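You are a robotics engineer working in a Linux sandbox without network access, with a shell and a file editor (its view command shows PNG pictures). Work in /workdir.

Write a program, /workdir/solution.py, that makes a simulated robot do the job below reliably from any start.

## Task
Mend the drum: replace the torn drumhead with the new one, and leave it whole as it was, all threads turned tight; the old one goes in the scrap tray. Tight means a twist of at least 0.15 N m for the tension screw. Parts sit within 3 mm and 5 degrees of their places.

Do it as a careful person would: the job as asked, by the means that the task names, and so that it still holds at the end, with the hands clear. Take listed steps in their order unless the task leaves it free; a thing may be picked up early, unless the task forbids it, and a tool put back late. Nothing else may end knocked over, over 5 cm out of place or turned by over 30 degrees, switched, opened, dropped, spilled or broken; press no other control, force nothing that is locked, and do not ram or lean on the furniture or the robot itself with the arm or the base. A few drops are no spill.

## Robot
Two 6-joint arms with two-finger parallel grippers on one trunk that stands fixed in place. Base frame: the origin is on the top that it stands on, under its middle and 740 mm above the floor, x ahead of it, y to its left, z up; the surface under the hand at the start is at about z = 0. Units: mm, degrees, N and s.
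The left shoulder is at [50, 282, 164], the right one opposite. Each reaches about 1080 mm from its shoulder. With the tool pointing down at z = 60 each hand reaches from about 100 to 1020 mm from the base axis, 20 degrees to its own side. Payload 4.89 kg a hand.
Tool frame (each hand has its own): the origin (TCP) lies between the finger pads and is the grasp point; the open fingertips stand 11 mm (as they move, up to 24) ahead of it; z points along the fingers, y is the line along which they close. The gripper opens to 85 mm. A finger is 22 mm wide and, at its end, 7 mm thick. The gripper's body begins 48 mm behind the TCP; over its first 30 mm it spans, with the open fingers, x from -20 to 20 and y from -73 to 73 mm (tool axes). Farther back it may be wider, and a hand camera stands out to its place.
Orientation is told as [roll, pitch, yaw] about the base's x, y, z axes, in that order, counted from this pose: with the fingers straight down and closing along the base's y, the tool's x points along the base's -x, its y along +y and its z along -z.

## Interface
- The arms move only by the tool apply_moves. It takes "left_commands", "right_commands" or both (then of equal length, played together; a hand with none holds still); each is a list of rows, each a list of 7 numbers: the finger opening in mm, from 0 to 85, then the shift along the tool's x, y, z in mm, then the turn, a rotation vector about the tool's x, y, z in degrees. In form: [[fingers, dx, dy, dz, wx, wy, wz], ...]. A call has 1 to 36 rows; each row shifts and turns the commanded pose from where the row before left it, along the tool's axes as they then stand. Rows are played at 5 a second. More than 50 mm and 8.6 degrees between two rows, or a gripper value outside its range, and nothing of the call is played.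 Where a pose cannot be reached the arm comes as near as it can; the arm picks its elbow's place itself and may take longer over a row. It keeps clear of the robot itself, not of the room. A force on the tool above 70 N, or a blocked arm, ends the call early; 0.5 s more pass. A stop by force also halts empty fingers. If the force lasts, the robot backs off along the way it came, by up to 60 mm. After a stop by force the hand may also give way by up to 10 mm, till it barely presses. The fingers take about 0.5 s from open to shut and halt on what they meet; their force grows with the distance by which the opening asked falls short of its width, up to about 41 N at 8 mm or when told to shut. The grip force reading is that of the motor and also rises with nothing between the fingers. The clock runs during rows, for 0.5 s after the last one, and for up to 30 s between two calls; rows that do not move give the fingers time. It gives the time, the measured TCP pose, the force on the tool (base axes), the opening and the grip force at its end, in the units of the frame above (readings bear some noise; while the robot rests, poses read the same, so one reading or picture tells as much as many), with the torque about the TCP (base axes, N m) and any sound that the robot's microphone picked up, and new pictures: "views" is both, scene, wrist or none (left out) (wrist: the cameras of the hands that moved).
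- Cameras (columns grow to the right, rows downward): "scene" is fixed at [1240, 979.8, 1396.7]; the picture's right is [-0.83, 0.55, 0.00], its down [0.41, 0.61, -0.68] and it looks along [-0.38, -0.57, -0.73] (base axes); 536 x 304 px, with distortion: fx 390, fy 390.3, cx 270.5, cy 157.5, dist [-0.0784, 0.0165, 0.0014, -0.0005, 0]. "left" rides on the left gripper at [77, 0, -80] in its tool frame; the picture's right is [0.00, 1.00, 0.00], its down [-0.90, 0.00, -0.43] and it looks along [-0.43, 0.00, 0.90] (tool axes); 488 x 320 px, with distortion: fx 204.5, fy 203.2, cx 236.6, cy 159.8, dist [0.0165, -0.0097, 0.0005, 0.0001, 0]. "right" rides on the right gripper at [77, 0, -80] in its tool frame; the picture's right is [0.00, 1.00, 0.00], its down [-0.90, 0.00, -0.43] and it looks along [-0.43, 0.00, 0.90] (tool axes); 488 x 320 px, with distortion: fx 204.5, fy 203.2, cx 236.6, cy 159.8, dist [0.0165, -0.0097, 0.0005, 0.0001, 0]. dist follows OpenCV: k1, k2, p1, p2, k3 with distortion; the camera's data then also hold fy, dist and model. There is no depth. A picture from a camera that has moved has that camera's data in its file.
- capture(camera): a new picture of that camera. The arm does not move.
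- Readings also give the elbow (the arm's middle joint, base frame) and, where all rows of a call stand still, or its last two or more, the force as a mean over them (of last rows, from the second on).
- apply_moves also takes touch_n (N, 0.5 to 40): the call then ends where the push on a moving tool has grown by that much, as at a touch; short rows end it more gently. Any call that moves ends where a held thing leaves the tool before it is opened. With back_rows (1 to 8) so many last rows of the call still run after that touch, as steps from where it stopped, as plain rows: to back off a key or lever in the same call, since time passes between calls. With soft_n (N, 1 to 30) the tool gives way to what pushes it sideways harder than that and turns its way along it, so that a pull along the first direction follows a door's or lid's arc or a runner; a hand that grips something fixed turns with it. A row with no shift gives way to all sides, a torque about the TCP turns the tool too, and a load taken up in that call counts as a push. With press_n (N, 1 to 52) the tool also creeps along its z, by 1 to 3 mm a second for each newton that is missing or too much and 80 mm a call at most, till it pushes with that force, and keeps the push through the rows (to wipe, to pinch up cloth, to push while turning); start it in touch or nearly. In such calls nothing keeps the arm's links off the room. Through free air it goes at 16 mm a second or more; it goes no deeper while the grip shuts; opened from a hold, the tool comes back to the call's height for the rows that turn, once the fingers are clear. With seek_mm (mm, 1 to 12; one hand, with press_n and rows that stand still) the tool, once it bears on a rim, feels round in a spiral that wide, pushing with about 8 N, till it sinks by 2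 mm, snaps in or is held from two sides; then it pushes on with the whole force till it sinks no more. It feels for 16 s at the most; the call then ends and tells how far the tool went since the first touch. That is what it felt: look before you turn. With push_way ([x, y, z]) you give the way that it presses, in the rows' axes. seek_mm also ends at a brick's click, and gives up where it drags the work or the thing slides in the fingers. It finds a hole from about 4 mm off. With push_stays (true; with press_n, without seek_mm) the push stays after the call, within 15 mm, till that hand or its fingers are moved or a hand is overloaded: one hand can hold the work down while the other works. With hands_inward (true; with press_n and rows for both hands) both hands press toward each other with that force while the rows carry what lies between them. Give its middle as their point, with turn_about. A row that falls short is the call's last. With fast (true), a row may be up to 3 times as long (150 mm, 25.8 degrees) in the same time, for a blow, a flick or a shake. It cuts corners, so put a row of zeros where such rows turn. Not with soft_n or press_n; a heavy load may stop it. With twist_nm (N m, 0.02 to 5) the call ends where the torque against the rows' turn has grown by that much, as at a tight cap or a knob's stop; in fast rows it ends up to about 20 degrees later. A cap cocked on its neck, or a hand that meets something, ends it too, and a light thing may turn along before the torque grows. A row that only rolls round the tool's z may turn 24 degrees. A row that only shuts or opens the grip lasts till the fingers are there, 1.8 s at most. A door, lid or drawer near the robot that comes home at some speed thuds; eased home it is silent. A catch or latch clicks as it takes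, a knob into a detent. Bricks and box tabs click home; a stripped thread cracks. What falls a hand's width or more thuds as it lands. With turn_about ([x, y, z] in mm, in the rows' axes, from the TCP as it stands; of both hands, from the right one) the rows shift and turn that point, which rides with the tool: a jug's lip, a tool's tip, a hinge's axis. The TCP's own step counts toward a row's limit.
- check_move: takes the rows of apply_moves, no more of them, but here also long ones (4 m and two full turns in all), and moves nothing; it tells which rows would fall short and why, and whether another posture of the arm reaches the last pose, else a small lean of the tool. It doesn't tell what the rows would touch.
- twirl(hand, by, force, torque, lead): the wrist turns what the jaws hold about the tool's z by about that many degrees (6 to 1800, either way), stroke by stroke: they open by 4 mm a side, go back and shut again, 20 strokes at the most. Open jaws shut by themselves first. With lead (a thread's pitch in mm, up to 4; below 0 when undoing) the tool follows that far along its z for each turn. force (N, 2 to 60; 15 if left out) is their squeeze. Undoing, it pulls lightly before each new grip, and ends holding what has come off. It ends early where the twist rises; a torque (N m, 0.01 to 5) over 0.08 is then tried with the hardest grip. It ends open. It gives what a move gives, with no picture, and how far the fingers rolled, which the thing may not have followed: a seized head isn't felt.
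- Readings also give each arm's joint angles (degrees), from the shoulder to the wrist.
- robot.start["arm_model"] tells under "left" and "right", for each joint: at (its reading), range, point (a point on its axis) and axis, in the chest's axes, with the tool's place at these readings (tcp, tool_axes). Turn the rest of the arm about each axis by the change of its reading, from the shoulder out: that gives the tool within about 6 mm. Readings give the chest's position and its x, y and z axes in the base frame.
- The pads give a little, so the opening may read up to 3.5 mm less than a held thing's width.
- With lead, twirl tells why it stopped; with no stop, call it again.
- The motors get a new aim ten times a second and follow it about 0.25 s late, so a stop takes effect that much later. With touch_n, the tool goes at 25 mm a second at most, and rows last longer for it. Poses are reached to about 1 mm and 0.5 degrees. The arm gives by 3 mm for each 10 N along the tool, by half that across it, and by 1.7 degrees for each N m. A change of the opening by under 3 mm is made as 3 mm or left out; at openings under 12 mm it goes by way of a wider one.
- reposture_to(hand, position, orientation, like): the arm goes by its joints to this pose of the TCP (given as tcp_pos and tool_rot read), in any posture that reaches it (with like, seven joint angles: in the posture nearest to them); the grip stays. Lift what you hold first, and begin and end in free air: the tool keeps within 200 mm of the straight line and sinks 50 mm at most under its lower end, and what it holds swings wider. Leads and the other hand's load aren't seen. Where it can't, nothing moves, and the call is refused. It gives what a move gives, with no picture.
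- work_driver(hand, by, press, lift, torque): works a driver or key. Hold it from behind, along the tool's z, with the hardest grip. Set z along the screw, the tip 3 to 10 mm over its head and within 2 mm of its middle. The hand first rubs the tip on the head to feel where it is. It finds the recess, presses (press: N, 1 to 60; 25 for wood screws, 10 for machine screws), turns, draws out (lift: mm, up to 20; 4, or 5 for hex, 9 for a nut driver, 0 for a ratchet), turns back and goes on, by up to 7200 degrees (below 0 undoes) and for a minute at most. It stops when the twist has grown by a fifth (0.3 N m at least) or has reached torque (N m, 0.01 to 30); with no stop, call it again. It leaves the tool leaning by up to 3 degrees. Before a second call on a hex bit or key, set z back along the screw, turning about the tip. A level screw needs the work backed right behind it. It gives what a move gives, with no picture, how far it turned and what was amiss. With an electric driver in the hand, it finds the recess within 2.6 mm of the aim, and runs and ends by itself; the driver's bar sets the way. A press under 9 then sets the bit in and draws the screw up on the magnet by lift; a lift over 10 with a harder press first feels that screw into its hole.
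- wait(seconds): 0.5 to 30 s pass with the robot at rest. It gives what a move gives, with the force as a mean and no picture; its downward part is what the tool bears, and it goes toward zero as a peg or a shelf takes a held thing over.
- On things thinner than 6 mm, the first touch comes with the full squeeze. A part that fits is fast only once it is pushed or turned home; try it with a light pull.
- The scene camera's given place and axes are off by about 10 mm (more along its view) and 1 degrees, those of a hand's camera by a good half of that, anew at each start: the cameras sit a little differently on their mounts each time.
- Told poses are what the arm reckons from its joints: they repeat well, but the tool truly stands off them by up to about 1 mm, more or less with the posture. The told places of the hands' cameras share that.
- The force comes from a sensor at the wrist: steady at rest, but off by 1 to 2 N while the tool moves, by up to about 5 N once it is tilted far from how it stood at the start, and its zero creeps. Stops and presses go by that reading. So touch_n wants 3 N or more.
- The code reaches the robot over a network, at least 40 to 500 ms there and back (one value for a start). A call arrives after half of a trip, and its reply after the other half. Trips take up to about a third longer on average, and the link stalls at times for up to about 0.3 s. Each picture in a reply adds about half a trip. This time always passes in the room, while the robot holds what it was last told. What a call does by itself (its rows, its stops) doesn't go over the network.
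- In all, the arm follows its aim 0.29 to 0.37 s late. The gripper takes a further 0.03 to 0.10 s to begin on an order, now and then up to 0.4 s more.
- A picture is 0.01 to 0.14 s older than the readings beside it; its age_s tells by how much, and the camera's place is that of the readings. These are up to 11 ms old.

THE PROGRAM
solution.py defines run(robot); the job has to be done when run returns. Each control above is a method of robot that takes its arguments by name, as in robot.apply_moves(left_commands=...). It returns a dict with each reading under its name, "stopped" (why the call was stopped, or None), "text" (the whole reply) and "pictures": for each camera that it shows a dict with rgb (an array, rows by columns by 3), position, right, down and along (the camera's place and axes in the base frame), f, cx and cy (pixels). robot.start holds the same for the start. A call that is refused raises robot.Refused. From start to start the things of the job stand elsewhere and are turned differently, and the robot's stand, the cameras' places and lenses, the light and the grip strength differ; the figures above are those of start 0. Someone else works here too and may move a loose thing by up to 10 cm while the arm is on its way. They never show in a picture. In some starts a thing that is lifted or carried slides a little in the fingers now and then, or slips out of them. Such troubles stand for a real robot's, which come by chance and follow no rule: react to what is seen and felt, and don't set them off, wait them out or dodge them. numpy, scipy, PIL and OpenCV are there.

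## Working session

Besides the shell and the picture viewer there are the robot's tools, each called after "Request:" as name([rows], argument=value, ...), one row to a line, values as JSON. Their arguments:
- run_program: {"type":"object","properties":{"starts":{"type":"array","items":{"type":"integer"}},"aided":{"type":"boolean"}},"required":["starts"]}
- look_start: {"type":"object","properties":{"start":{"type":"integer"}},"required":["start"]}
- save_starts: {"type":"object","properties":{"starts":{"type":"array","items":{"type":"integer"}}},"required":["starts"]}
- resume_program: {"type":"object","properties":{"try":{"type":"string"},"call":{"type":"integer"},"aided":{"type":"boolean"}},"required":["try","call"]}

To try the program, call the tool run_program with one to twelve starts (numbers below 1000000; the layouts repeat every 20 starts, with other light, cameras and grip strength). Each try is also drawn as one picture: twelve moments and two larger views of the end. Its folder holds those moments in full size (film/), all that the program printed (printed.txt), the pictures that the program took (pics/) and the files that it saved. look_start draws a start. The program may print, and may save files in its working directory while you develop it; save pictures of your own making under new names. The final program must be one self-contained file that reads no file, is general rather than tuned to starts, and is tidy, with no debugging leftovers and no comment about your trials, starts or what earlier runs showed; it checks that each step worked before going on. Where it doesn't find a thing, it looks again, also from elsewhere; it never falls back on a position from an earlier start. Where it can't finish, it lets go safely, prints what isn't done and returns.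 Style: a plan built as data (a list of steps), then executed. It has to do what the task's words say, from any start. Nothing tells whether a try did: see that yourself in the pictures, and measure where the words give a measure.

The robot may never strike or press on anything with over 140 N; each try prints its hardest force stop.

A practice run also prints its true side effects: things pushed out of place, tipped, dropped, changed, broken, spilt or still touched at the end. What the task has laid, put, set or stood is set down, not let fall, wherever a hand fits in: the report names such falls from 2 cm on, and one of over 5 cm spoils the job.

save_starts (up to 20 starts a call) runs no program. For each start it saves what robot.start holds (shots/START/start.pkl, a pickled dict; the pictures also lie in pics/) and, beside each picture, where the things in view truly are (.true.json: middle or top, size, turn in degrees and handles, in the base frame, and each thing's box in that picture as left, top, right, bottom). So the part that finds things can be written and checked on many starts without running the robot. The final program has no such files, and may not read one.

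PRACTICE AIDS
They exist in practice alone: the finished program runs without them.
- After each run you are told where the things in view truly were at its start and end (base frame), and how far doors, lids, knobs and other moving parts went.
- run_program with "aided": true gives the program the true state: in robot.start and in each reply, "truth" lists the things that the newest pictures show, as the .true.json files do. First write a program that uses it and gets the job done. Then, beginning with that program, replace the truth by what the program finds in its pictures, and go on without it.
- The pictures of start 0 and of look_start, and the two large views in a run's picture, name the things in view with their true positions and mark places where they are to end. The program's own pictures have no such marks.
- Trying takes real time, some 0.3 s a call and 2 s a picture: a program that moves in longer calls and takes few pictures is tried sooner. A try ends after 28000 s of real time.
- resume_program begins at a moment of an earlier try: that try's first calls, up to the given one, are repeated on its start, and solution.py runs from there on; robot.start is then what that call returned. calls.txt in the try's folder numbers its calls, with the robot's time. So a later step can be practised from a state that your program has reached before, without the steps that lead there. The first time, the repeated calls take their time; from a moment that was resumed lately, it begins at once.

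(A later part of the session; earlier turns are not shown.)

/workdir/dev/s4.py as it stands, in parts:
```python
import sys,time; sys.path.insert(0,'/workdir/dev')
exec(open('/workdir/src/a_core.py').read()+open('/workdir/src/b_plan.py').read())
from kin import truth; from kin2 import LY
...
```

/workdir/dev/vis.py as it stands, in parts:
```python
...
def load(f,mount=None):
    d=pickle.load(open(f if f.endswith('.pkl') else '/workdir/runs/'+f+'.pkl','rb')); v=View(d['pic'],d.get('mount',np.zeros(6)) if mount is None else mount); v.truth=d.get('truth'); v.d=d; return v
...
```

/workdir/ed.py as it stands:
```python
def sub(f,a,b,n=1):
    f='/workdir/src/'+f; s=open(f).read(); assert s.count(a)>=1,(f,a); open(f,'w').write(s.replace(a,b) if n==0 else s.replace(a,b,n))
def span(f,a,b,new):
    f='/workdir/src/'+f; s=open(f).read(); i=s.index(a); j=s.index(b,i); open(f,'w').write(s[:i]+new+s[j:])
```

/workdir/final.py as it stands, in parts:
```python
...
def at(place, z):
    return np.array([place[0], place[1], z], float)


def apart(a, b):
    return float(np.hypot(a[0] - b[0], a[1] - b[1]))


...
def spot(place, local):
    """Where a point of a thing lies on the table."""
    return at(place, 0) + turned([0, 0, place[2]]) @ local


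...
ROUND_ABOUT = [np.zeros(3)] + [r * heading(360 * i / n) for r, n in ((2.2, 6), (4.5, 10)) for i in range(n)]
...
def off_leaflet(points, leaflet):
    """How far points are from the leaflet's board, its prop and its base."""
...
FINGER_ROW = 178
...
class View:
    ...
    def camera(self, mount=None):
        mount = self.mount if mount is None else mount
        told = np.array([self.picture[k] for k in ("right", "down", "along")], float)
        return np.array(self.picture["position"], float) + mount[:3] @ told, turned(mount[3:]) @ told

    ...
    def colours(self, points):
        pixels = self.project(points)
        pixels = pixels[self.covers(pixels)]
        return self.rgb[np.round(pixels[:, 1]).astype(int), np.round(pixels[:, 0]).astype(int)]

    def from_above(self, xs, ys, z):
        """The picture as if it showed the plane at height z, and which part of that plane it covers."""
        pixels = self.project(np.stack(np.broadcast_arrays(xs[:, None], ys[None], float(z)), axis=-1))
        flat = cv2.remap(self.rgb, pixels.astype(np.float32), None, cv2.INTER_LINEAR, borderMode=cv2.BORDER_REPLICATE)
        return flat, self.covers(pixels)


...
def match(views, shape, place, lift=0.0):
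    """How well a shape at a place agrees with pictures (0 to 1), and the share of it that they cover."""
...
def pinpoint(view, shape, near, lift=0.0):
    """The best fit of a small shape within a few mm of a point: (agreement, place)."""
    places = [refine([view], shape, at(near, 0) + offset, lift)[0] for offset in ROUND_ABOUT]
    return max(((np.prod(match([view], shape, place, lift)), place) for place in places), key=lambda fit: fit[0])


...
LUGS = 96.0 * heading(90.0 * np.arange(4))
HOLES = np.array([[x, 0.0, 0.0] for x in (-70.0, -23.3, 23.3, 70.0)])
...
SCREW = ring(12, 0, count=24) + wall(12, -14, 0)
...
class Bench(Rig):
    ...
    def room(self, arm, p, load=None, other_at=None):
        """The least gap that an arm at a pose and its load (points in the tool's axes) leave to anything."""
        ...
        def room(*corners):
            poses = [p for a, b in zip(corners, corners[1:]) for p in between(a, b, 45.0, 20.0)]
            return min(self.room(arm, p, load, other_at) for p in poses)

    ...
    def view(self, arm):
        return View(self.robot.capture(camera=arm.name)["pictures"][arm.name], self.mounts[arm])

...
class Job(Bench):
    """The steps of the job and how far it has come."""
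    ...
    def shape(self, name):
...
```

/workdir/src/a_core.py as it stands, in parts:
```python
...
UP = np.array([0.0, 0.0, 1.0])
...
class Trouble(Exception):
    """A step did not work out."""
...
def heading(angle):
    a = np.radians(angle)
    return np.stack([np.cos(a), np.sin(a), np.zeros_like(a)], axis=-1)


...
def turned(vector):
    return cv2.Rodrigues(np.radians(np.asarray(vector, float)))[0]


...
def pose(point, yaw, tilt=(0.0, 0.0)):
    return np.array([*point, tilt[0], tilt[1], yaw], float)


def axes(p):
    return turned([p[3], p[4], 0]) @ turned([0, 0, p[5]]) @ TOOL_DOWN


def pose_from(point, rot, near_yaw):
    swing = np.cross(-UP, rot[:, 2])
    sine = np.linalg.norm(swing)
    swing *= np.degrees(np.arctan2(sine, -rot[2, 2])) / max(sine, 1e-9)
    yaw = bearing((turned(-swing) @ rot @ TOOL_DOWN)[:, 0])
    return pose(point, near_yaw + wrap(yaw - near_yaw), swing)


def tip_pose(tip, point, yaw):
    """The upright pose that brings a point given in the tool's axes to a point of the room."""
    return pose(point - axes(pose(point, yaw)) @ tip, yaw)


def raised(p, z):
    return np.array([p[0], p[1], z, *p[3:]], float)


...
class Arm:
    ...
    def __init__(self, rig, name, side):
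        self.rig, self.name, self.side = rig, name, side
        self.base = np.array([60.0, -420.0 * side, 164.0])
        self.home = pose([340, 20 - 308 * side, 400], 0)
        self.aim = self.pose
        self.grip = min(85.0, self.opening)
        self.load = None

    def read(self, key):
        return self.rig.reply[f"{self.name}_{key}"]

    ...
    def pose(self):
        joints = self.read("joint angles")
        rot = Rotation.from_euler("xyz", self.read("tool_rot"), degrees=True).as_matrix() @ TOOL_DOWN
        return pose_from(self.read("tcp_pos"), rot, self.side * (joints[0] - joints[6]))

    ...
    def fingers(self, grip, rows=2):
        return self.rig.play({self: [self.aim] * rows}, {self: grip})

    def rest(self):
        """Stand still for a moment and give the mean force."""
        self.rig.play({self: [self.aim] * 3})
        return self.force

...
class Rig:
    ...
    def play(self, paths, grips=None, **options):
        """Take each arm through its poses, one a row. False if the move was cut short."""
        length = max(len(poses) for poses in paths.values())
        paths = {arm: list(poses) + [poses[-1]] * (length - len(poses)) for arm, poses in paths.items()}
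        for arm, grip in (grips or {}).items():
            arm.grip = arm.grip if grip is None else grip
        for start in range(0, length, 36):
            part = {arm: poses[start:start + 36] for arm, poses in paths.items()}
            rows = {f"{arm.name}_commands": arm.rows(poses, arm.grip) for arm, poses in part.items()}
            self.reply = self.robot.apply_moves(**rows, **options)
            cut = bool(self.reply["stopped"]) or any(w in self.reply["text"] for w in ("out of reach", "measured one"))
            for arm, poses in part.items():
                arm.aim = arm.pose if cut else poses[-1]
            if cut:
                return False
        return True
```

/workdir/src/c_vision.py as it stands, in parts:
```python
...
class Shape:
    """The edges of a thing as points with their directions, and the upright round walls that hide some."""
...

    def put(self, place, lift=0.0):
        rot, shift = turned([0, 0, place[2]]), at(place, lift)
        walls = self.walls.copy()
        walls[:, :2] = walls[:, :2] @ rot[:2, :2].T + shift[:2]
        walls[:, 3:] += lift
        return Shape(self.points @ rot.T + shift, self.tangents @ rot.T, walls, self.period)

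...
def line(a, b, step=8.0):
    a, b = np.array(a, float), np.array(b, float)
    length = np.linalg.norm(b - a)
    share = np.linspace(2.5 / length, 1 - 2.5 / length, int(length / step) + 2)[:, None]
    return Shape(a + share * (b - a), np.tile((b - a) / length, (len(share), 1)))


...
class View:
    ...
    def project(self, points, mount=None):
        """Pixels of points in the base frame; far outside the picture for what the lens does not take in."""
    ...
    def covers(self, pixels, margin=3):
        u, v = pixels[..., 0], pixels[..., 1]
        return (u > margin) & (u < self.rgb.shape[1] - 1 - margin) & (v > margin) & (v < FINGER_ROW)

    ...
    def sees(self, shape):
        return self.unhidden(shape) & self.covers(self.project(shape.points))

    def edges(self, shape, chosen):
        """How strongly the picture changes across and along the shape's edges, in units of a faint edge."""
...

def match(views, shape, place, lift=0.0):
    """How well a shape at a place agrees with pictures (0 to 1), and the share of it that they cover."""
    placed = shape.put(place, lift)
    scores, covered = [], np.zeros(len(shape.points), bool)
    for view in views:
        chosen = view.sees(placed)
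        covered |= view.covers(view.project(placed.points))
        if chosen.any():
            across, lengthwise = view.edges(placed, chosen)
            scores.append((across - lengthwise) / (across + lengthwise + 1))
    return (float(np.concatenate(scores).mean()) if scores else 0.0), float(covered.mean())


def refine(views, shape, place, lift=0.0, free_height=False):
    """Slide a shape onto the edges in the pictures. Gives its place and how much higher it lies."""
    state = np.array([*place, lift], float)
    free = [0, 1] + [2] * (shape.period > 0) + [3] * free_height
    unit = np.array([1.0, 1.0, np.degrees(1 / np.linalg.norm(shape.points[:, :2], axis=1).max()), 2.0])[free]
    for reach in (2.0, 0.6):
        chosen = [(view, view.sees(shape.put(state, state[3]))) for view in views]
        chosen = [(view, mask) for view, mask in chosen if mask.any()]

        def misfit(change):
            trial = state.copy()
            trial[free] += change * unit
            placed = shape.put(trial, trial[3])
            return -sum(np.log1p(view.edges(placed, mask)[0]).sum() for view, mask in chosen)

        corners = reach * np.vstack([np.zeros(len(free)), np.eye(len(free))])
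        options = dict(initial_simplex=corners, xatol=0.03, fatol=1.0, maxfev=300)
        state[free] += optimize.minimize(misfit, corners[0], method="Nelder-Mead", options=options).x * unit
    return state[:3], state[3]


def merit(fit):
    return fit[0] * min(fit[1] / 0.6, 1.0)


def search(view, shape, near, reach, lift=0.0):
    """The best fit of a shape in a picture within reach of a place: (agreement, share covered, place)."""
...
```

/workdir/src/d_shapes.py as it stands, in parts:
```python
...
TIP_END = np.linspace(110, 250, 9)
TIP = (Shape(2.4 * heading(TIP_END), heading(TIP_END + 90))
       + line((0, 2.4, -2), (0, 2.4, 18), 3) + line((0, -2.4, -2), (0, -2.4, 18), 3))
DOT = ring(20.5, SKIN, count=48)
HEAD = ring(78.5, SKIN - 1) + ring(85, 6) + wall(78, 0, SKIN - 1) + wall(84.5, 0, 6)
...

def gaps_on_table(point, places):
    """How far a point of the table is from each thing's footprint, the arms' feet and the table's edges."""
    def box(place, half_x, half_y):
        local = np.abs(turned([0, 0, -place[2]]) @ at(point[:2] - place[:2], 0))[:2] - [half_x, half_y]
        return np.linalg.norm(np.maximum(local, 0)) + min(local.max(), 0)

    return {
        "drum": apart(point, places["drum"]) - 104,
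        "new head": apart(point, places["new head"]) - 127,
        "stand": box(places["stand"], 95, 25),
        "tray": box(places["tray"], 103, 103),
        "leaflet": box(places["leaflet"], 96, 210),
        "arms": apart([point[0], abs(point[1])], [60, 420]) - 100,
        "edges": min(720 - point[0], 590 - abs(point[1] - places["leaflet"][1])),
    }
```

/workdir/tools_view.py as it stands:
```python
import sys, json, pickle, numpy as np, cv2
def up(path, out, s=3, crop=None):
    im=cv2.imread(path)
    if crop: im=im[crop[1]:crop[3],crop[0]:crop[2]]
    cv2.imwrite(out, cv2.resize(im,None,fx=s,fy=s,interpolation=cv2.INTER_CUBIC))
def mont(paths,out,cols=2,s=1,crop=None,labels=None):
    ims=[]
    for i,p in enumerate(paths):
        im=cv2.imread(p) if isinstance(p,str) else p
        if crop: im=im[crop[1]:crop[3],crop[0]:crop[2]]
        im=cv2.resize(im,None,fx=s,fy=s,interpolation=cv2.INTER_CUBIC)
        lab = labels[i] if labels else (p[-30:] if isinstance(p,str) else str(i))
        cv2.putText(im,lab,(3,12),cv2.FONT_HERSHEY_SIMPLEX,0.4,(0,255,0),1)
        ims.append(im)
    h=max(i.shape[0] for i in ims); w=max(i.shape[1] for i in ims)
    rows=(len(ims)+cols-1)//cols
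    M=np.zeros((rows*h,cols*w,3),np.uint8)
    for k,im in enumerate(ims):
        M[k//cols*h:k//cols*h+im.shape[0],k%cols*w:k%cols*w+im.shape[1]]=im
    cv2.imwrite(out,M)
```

View /workdir/v/a.png

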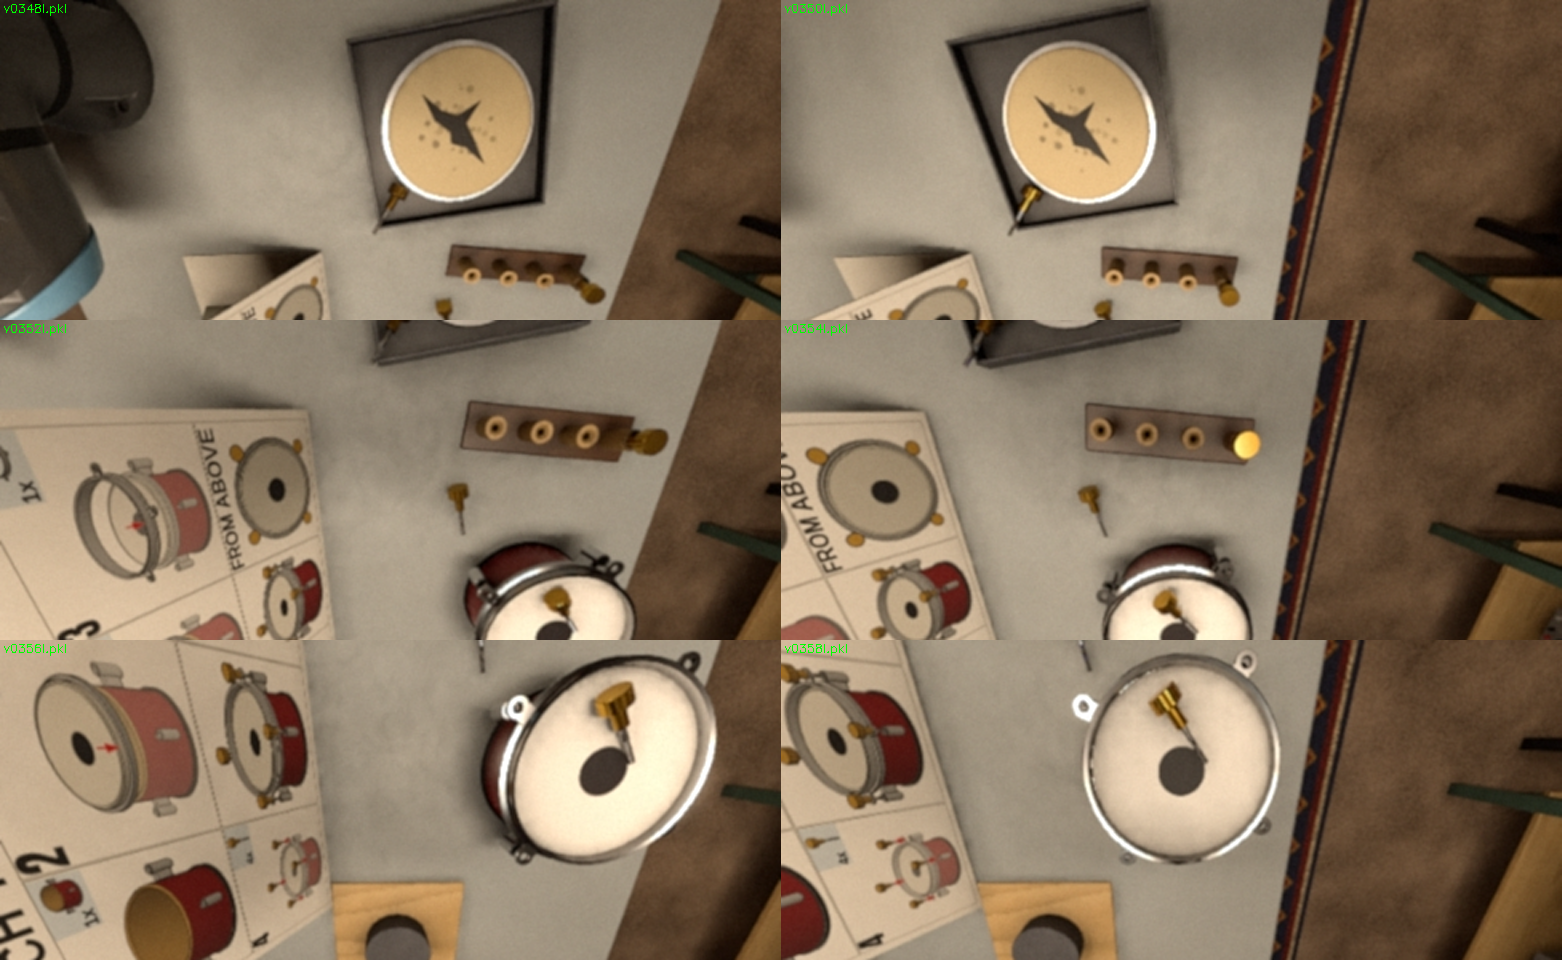

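```bash
cd /workdir; grep -v view runs/025_start30/log.txt | cut -c1-200 | sed -n 24,56p
```

```text
dropped 1 [481.20665202  59.17453171 230.        ] 8 | right_grasp_force: 0.0 | right_joint angles: [-0.5, -27.9, 0.0, 102.8, 74.9, 90.0, -0.5] | right_elbow: [-138.9, -411.1, 540.0] | left joints all
#322 t=788.2 l [480.8, 58.5, 229.4] [-0.1, 0.0, -95.1] F [0.89, 0.65, -0.57] T [-0.04, 0.14, 0.01] o 40.0 0.0 
#324 t=790.2 l [566.9, 129.1, 230.5] [-0.2, -0.1, -95.1] F [-0.4, 0.3, -0.3] T [-0.01, -0.05, -0.02] o 40.0 0.0 
   fit 150 0.74 1.0 [568.7, 164.2, -5.1] was [569.5, 164.1, -5.0]
#326 t=792.0 l [545.2, 166.6, 230.4] [0.3, 0.1, -95.1] F [-0.8, 0.2, -0.1] T [0.02, -0.11, -0.01] o 37.3 0.1 
#327 t=798.7 l [545.2, 166.4, 84.7] [0.3, 0.3, -95.1] F [0.9, 0.1, -0.5] T [0.02, 0.13, 0.0] o 37.3 0.1 {'touch_n': 5.0}
#328 t=799.8 l [545.3, 166.4, 83.4] [0.0, -0.1, -95.1] F [0.5, 0.3, -0.6] T [-0.01, 0.08, -0.02] o 37.3 0.0 
#329 t=801.2 l [545.3, 166.4, 83.4] [-0.4, 0.2, -95.1] F [0.18, 0.13, -0.28] T [0.02, 0.06, -0.02] o 23.9 37.0 
#330 t=803.0 l [545.7, 166.0, 128.7] [-0.4, 0.2, -95.1] F [-0.1, -0.2, -2.1] T [0.06, -0.01, -0.02] o 23.9 36.9 
#331 t=805.4 l [464.3, 348.4, 229.8] [-0.4, 0.1, -95.0] F [0.8, -0.6, -0.8] T [0.15, 0.1, -0.01] o 23.9 36.6 
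#332 t=807.2 l [463.7, 348.0, 230.4] [-0.3, 0.0, -95.0] F [0.35, -0.48, -1.04] T [0.13, 0.01, 0.0] o 40.0 0.1  !! heard: thud
dropped 2 [464.51900508 348.40683254 230.        ] .8 | right_grasp_force: 0.1 | right_joint angles: [-0.5, -27.9, 0.0, 102.8, 74.9, 90.0, -0.5] | right_elbow: [-138.9, -411.1, 540.0] | left joints al
#333 t=808.6 l [463.7, 348.0, 230.4] [-0.3, 0.0, -95.0] F [0.27, -0.47, -1.04] T [0.11, 0.01, 0.0] o 40.0 0.0 
#335 t=811.3 l [566.3, 127.8, 230.5] [-0.4, 0.1, -95.0] F [-0.3, 0.5, -0.1] T [-0.03, -0.03, 0.0] o 40.0 0.0 
   fit 150 0.74 1.0 [569.2, 163.9, -5.0] was [568.7, 164.2, -5.1]
#337 t=813.5 l [638.9, 158.9, 229.7] [-0.2, -0.2, -95.0] F [-1.3, 0.7, 0.0] T [-0.06, -0.2, 0.0] o 36.7 0.1 
#338 t=820.1 l [639.1, 157.4, 84.5] [0.0, -0.1, -95.0] F [-0.7, 0.2, -0.1] T [0.0, -0.1, -0.01] o 36.7 0.0 {'touch_n': 5.0}
#339 t=821.5 l [639.4, 157.5, 84.6] [0.0, -0.1, -95.0] F [-0.33, -0.34, 0.29] T [0.1, -0.12, -0.01] o 25.2 36.4 
#340 t=823.6 l [639.4, 157.4, 129.6] [0.0, -0.1, -95.0] F [-0.1, -0.1, -1.0] T [0.04, 0.0, -0.01] o 0.0 29.0  !! stopped in row 5 (left hand): the held thing left the tool
#341 t=825.2 l [598.2, 144.4, 230.7] [0.1, -0.1, -95.0] F [0.6, -0.1, -0.4] T [0.06, 0.08, -0.01] o 0.0 28.9 
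#342 t=826.4 l [598.0, 145.0, 179.7] [-0.1, -0.1, -95.0] F [0.0, -0.4, -0.4] T [0.1, 0.01, 0.02] o 0.0 28.9 
#343 t=828.2 l [598.2, 144.6, 179.7] [0.0, -0.1, -95.0] F [0.0, -0.16, -0.43] T [0.04, 0.0, 0.01] o 40.0 0.0 
dropped 3 [597.98697701 144.5028201  180.        ] _opening: 24.8 | right_grasp_force: 0.0 | right_joint angles: [-0.5, -27.9, 0.0, 102.8, 74.9, 90.0, -0.5] | right_elbow: [-138.9, -411.0, 540.1] | le
#344 t=829.7 l [598.2, 144.6, 179.7] [0.0, -0.1, -95.0] F [0.0, -0.18, -0.41] T [0.05, -0.03, 0.01] o 40.0 0.1 
#346 t=831.2 l [598.1, 144.6, 229.4] [0.0, -0.1, -95.0] F [-0.2, -0.3, -0.9] T [0.07, -0.01, -0.02] o 40.0 0.0 
#347 t=834.0 l [379.7, 300.1, 329.9] [0.2, -0.3, -90.1] F [0.2, 0.2, 0.5] T [0.03, 0.03, -0.02] o 84.8 0.1 
#349 t=836.3 l [560.6, 299.3, 329.2] [-0.4, 0.0, -90.1] F [0.0, 0.9, -0.7] T [-0.09, -0.01, 0.0] o 84.8 0.1 
#351 t=839.0 l [379.6, 99.3, 329.5] [0.0, 0.3, -90.0] F [0.2, 0.5, 0.7] T [-0.05, 0.03, -0.02] o 84.8 0.0 
#353 t=841.5 l [560.7, 100.7, 329.3] [-0.1, 0.2, -90.1] F [-0.6, -0.2, -0.2] T [0.08, -0.08, -0.02] o 84.8 0.1 
#355 t=844.9 l [380.8, -99.4, 329.8] [0.0, 0.2, -90.0] F [-0.1, 0.0, 0.3] T [0.03, 0.0, -0.01] o 84.8 0.0 
#357 t=847.9 l [560.1, -100.0, 329.8] [0.2, -0.1, -90.0] F [1.0, 0.6, -1.0] T [-0.06, 0.14, 0.0] o 84.8 0.0 
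```

```bash
cd /workdir/dev; cat > t13.py <<'E'
from vis import *
ims=[];lab=[]
for s in (31,32,33,34,35,36,37,38,39,47,48,30):
    f=sorted(glob.glob(f'/workdir/runs/024_start{s}/v0*l.pkl'))[0]
    ims.append(load(f).picture['rgb'][:190,:,::-1].copy()); lab.append(str(s))
mont(ims,'/workdir/v/a.png',3,1.0,labels=lab)
E
python t13.py
```

```text
(no output)
```

View /workdir/v/a.png

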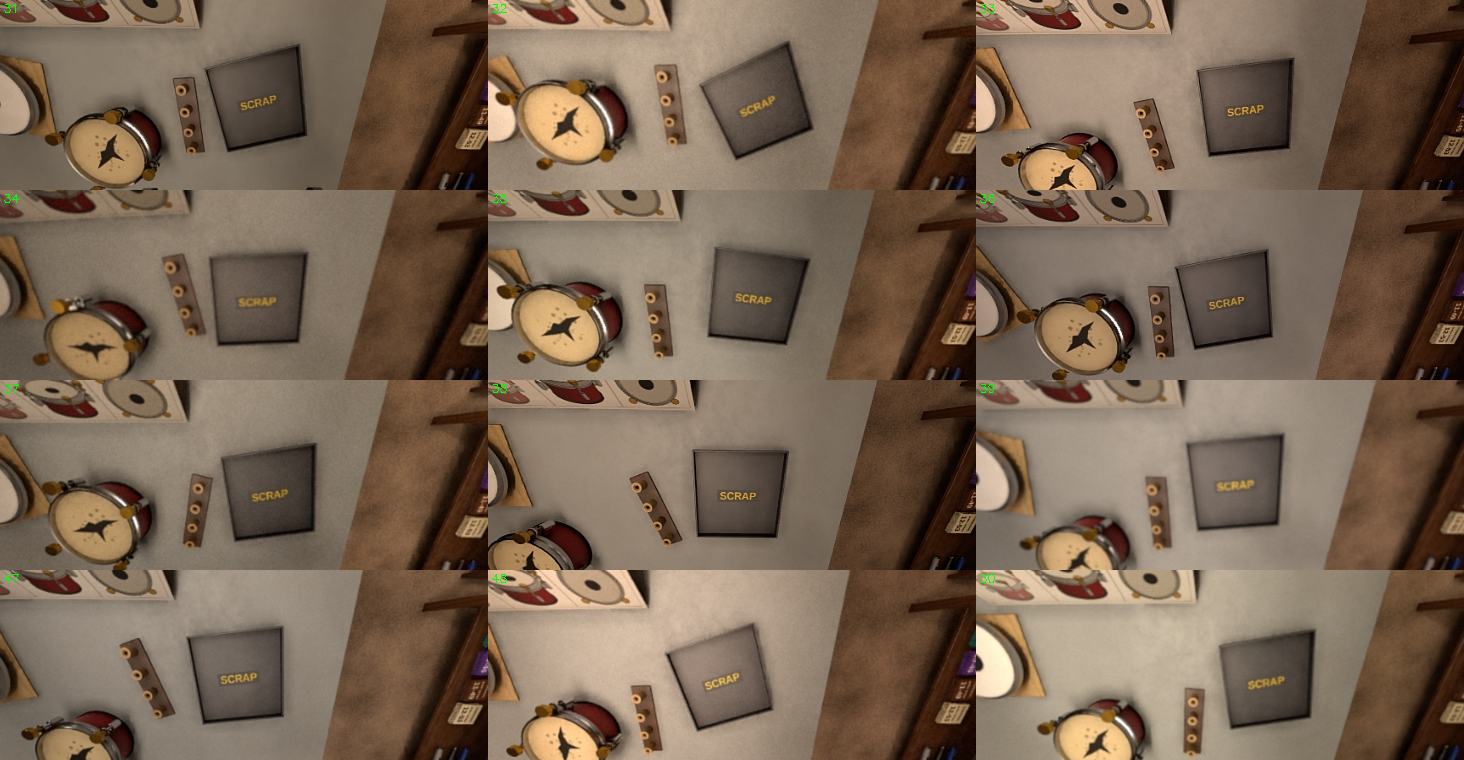

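```bash
cd /workdir/dev; cat > t14.py <<'E'
from vis import *
def brass(view):
    rgb=view.rgb[:FINGER_ROW]+3
    ratio=rgb[...,2]/rgb[...,0]; gr=rgb[...,1]/rgb[...,0]
    grey=np.percentile(ratio,75)
    return ratio/grey,gr
fs=sorted(glob.glob('/workdir/runs/025_start30/v0*.pkl'))[-6::2]+[sorted(glob.glob(f'/workdir/runs/024_start{s}/v0*l.pkl'))[0] for s in (33,34,36)]
ims=[]
for f in fs:
    v=load(f); r,g=brass(v); im=v.picture['rgb'][:FINGER_ROW,:,::-1].copy()
    im[(r<0.5)]=(255,0,0); im[(r<0.4)]=(0,255,0); im[r<0.3]=(0,0,255); ims.append(im)
mont(ims,'/workdir/v/a.png',2,1.5)
# ring agreement for screws present / absent
J=Job(Rb); A={'stand+':[],'stand-':[],'drum+':[],'drum-':[]}
for s in range(30,40):
  for f in sorted(glob.glob(f'/workdir/runs/024_start{s}/v0*.pkl'))[14::2]:
    v=load(f); st=v.d['state']
    if 'screw' not in v.d['step'] or 'lost' in st['screws'].values(): continue
    sc=[np.array(t['centre']) for t in v.truth if t['name']=='tension screw']
    for name,spots,top,zc in(('stand',HOLES,75,41),('drum',LUGS,127,94)):
      for h in spots:
        p=spot(st['places'][name],h)
        if match([v],SCREW,p,top)[1]<1 or apart(p,v.camera()[0])>170 or (name=='drum' and st['hoop']!='drum'): continue
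        there=any(apart(c,p)<8 and abs(c[2]-zc)<5 for c in sc)
        a,q=pinpoint(v,SCREW,p,top); c=v.colours(at(q,top)+np.array(ROUND_ABOUT)*1.6)
        r=np.median((c[:,2]+3)/(c[:,0]+3))/np.percentile((v.rgb[:FINGER_ROW,:,2]+3)/(v.rgb[:FINGER_ROW,:,0]+3),75) if len(c) else 1
        A[name+'+-'[1-there]].append((a,r,apart(q,p)))
for k,a in A.items(): print(k,len(a),'\n',np.percentile(a,[0,2,10,50,90,98,100],axis=0).T)
E
time python t14.py
```

```text
stand+ 49 
 [[0.67 0.71 0.82 0.97 0.99 0.99 0.99]
 [0.14 0.14 0.2  0.64 1.08 1.22 1.3 ]
 [0.13 0.29 0.44 1.75 3.43 4.71 4.75]]
stand- 23 
 [[0.19 0.28 0.46 0.49 0.52 0.54 0.55]
 [0.5  0.5  0.53 0.58 0.61 0.64 0.65]
 [1.4  1.75 2.25 5.35 7.47 7.98 8.11]]
drum+ 152 
 [[0.58 0.69 0.78 0.91 0.98 0.99 0.99]
 [0.15 0.16 0.19 0.3  1.12 1.29 1.33]
 [0.14 0.27 0.46 1.37 3.29 4.91 5.86]]
drum- 117 
 [[ 0.07  0.1   0.19  0.27  0.39  0.45  0.5 ]
 [ 0.87  0.88  0.91  1.01  1.2   1.23  1.28]
 [ 1.77  1.89  3.13 10.19 17.86 19.43 24.71]]
real	0m59.697s
user	0m59.701s
sys	0m0.107s
```

View /workdir/v/a.png

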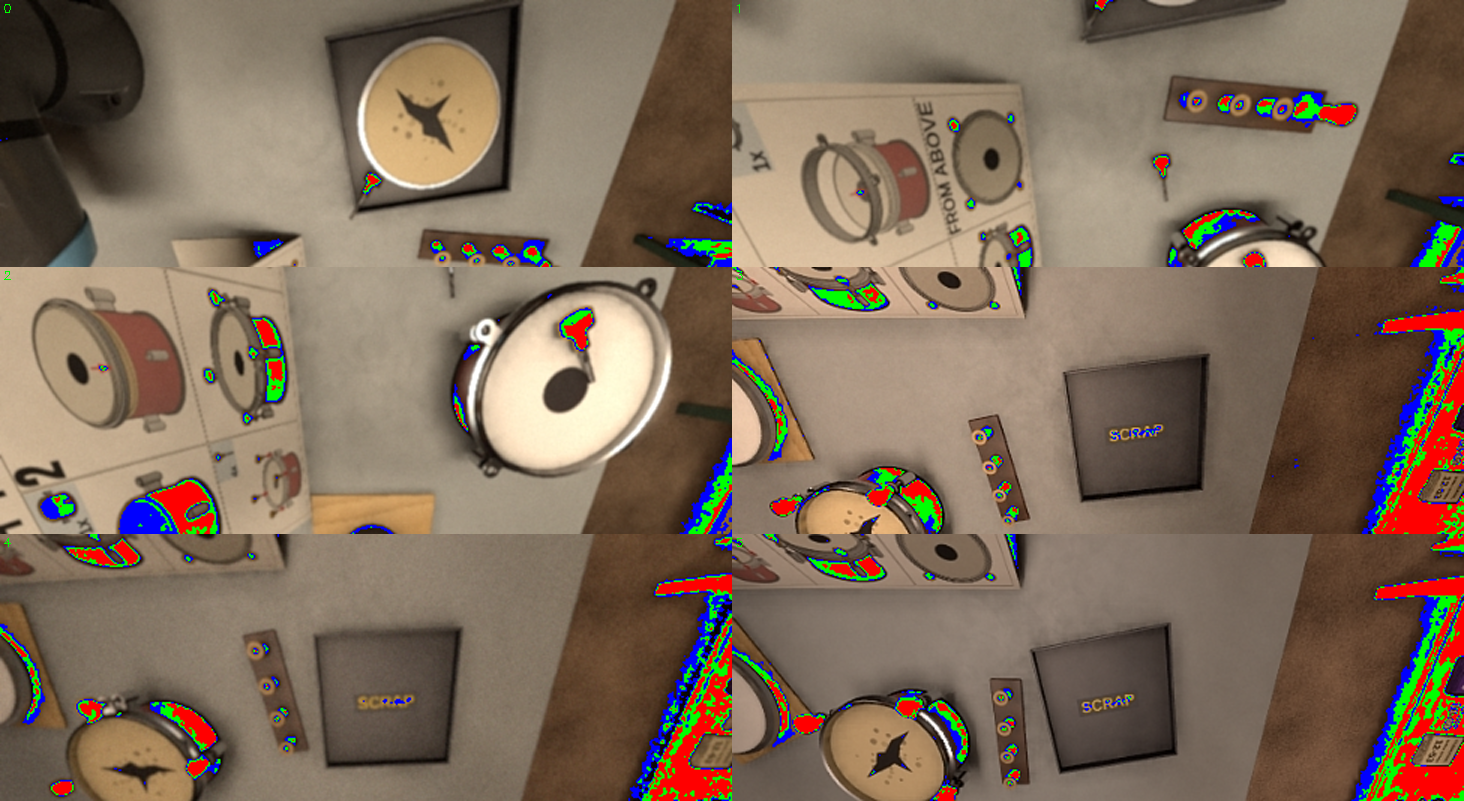

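```bash
cd /workdir/dev; cat > t15.py <<'E'
from vis import *
fs=sorted(glob.glob('/workdir/runs/025_start30/v0*.pkl'))
v=load(fs[-1]); c=np.array([578,-13.]); xs,ys=(np.arange(a-45,a+45,0.15) for a in c)
ims=[]
for f,c,z in((fs[-1],(578,-13),112),(fs[-2],(578,-13),112),(fs[-3],(479,75),10),(fs[-4],(479,75),10)):
    v=load(f); xs,ys=(np.arange(a-45,a+45,0.2) for a in c)
    im=v.from_above(xs,ys,z)[0][...,::-1].clip(0,255).astype(np.uint8).copy()
    for i in range(0,450,50): im[i,::5]=(0,255,0); im[::5,i]=(0,255,0)
    ims.append(im)
mont(ims,'/workdir/v/a.png',4,0.85)
E
python t15.py
```

```text
(no output)
```

View /workdir/v/a.png

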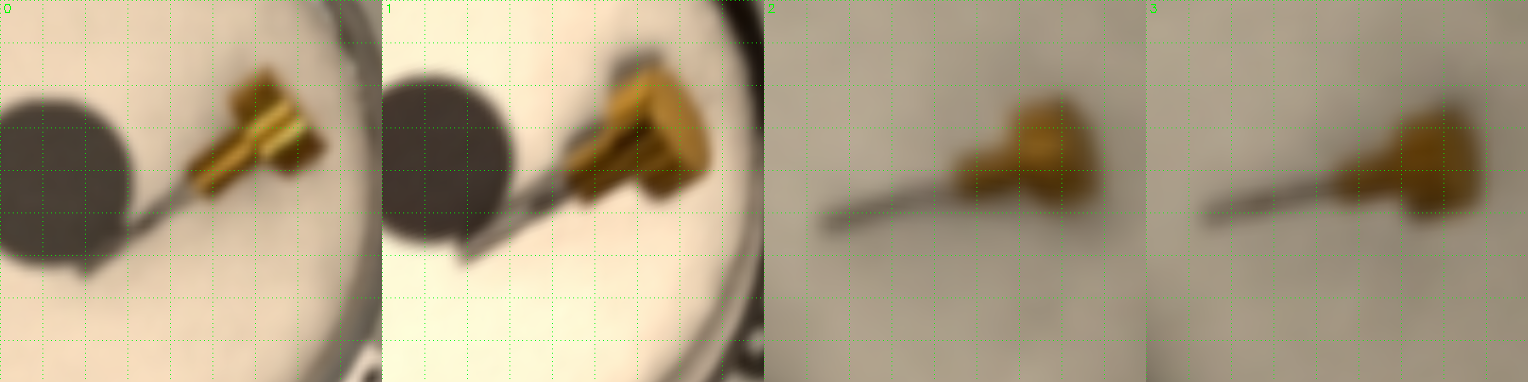

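```bash
cd /workdir; cp -r src v/src_024; python - <<'E'
from ed import *
# ---- core
span('a_core.py','def tip_pose','def raised','''def point_of(p, local):
    """Where a point given in the tool's axes is in the room."""
    return p[:3] + axes(p) @ local


def holding_pose(local, point, yaw, slant=0.0):
    """The pose, slanted about the fingers' closing line, that brings a point in the tool's axes to a point."""
    rot = axes(pose(point, yaw)) @ turned([0, slant, 0])
    return pose_from(point - rot @ local, rot, yaw)


''')
sub('a_core.py','''        self.load = None

''','''        self.load = None
        self.least_opening = 0.0

''')
sub('a_core.py','''    def rest(self):''','''    def grasp(self, what, narrowest, widest):
        """Shut the fingers on a thing of known width. From then on every move checks that it is still there."""
        self.fingers(0)
        if not narrowest < self.opening < widest:
            raise Trouble(f"the {what} is not between the fingers")
        self.least_opening = narrowest

    @property
    def holds(self):
        return self.least_opening > 0

    def rest(self):''')
sub('a_core.py','''            arm.grip = arm.grip if grip is None else grip
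''','''            if grip is not None:
                arm.grip, arm.least_opening, arm.load = grip, 0.0, None
''')
sub('a_core.py','''            cut = bool(self.reply["stopped"]) or any(w in self.reply["text"] for w in ("out of reach", "measured one"))
            for arm, poses in part.items():
                arm.aim = arm.pose if cut else poses[-1]
''','''            cut = self.reply["stopped"] or any(word in self.reply["text"] for word in ("out of reach", "measured one"))
            for arm, poses in part.items():
                arm.aim = arm.pose if cut else poses[-1]
                if arm.opening < arm.least_opening:
                    arm.least_opening, arm.load = 0.0, None
                    raise Trouble(f"what the {arm.name} hand held has left its fingers")
''')
sub('a_core.py','''        if arm.opening < arm.least_opening:''','''        if arm.holds and arm.opening < arm.least_opening:''')
# ---- vision
sub('c_vision.py','''    def put(self, place, lift=0.0):
        rot, shift = turned([0, 0, place[2]]), at(place, lift)
''','''    def put(self, place, lift=0.0, tilt=(0.0, 0.0)):
        rot, shift = turned([*tilt, 0]) @ turned([0, 0, place[2]]), at(place, lift)
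''')
sub('c_vision.py','def match(views, shape, place, lift=0.0):','def match(views, shape, place, lift=0.0, tilt=(0.0, 0.0)):')
sub('c_vision.py','''    placed = shape.put(place, lift)
    scores''','''    placed = shape.put(place, lift, tilt)
    scores''')
span('c_vision.py','def refine(','def merit','''def refine(views, shape, place, lift=0.0, loose=False):
    """Slide a shape onto the edges in the pictures. Gives (place, lift, tilt); the last two are sought if `loose`."""
    state = np.array([*place, lift, 0, 0], float)
    free = [0, 1] + [2] * (shape.period > 0) + [3, 4, 5] * loose
    swing = np.degrees(1 / np.linalg.norm(shape.points[:, :2], axis=1).max())
    unit = np.array([1.0, 1.0, swing, 2.0, 2 * swing, 2 * swing])[free]
    for reach in (4.0, 4.0) * loose + (2.0, 0.6):
        chosen = [(view, view.sees(shape.put(state, state[3], state[4:]))) for view in views]
        chosen = [(view, mask) for view, mask in chosen if mask.any()]

        def misfit(change):
            trial = state.copy()
            trial[free] += change * unit
            placed = shape.put(trial, trial[3], trial[4:])
            return -sum(np.log1p(view.edges(placed, mask)[0]).sum() for view, mask in chosen)

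        corners = reach * np.vstack([np.zeros(len(free)), np.eye(len(free))])
        options = dict(initial_simplex=corners, xatol=0.03, fatol=1.0, maxfev=100 * max(len(free), 3))
        state[free] += optimize.minimize(misfit, corners[0], method="Nelder-Mead", options=options).x * unit
    return state[:3], state[3], state[4:]


''')
sub('d_shapes.py','''TIP = (Shape(2.4 * heading(TIP_END), heading(TIP_END + 90))
       + line((0, 2.4, -2), (0, 2.4, 18), 3) + line((0, -2.4, -2), (0, -2.4, 18), 3))
''','''TIP = (Shape(2.4 * heading(TIP_END) + 2 * UP, heading(TIP_END + 90))
       + line((0, 2.4, 0), (0, 2.4, 20), 3) + line((0, -2.4, 0), (0, -2.4, 20), 3))
SCREW_OUTLINE = (((-7, 4, 0), (-7, 14, 0)), ((-8, 12.2, 0), (8, 12.2, 0)), ((7, 5, 0), (7, 14, 0)),
                 ((6, 5.5, -3), (24, 5.5, -3)), ((22, 2.4, -6), (43, 2.4, -6)), ((40, 2.4, -10), (60, 2.4, -10)))
LYING_SCREW = sum((line(*np.multiply(ends, [1, side, 1]), 3) for ends in SCREW_OUTLINE for side in (1, -1)),
                  Shape(period=360))
''')
sub('d_shapes.py','def gaps_on_table','''def brass_spots(views):
    """The points over the table at which two pictures or more show brass."""
    grid = np.arange(150.0, 760.0, 4), np.arange(-620.0, 620.0, 4), np.arange(12.0, 125.0, 8)
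    shares = []
    for view in views:
        grey = np.percentile((view.rgb[:FINGER_ROW, :, 2] + 3) / (view.rgb[:FINGER_ROW, :, 0] + 3), 75)
        planes = [view.from_above(*grid[:2], z) for z in grid[2]]
        red, green, blue = np.stack([flat + 3 for flat, _ in planes], axis=2).transpose(3, 0, 1, 2)
        brass = np.stack([covered for _, covered in planes], axis=2) & (blue < 0.4 * grey * red) & (green > 0.52 * red)
        shares.append(ndimage.gaussian_filter(brass.astype(np.float32), (1.5, 1.5, 0.7)))
    second, best = np.sort(shares, axis=0)[-2:]
    score = second * (1 + best)
    peaks = np.argwhere((score == ndimage.maximum_filter(score, 7)) & (second > 0.3))
    return [np.array([axis[i] for axis, i in zip(grid, peak)]) for peak in peaks]


def gaps_on_table''')
E
cd dev; cat > t16.py <<'E'
from vis import *
fs=sorted(glob.glob('/workdir/runs/025_start30/v0*.pkl'))[-6:]
V=[load(f) for f in fs]; P=V[0].d['state']['places']
t=time.time(); S=brass_spots(V); print(time.time()-t,len(S))
for p in S:
    if off_leaflet(p[None],P['leaflet'])[0]<10: continue
    fits=[search(v,LYING_SCREW,at(p,0),12,p[2]) for v in V if v.covers(v.project(p))]
    f=max(fits,key=merit)
    r=refine(V,LYING_SCREW,f[2],p[2],True)
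    print(p,[round(merit(f),2) for f in fits],f[2],'->',r,np.round(match(V,LYING_SCREW,*r),2))
print(time.time()-t)
E
python t16.py
```

```text
0.33119964599609375 9
[398. 276.  20.] [0.55, 0.57] [ 403.82  280.17 -128.2 ] -> (array([ 404.35,  281.28, -128.56]), np.float64(26.11142391695615), array([-9.3 , -6.15])) [0.37 1.  ]
[474.  96.  12.] [0.6, 0.61] [470.8   98.95 -75.38] -> (array([471.38,  99.11, -74.94]), np.float64(13.988583289058031), array([-0.59,  0.84])) [0.65 1.  ]
[498. 172.  12.] [0.41, 0.36, 0.33, 0.34] [493.4  187.9    4.13] -> (array([493.24, 185.89,   8.08]), np.float64(1.2798259655520419), array([ 18.01, -15.96])) [0.37 1.  ]
[538. 168.  20.] [0.29, 0.28, 0.3, 0.28] [538.22 179.64   9.93] -> (array([561.12, 186.05,  -0.65]), np.float64(-4.702626757823463), array([ 67.36, -19.22])) [0.67 1.  ]
[546. 208.  92.] [0.42, 0.44, 0.24, 0.25] [549.93 221.63 166.5 ] -> (array([550.96, 219.68, 163.19]), np.float64(83.91970532939196), array([29.91,  9.51])) [0.3 1. ]
[566.   4. 108.] [0.34, 0.41, 0.54, 0.72] [562.47   7.11 -52.34] -> (array([562.01,   5.74, -51.6 ]), np.float64(120.51396486981028), array([3.25, 3.6 ])) [0.46 1.  ]
[586. 200.  84.] [0.42, 0.41, 0.28, 0.26] [591.34 210.22 164.74] -> (array([645.7 , 181.08, 201.8 ]), np.float64(13.774441360739779), array([87.94,  6.9 ])) [0.68 1.  ]
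[590. 164.  12.] [0.39, 0.39, 0.36, 0.3] [589.68 181.69   1.3 ] -> (array([601.66, 181.91,   2.17]), np.float64(-5.9830457388618346), array([ 67.81, -20.77])) [0.69 1.  ]
[638. 160.  12.] [0.34, 0.45, 0.41, 0.28] [654.2  172.97 164.79] -> (array([642.98, 178.17, 171.05]), np.float64(-3.461074837408893), array([70.91,  5.04])) [0.73 1.  ]
6.264046907424927
```

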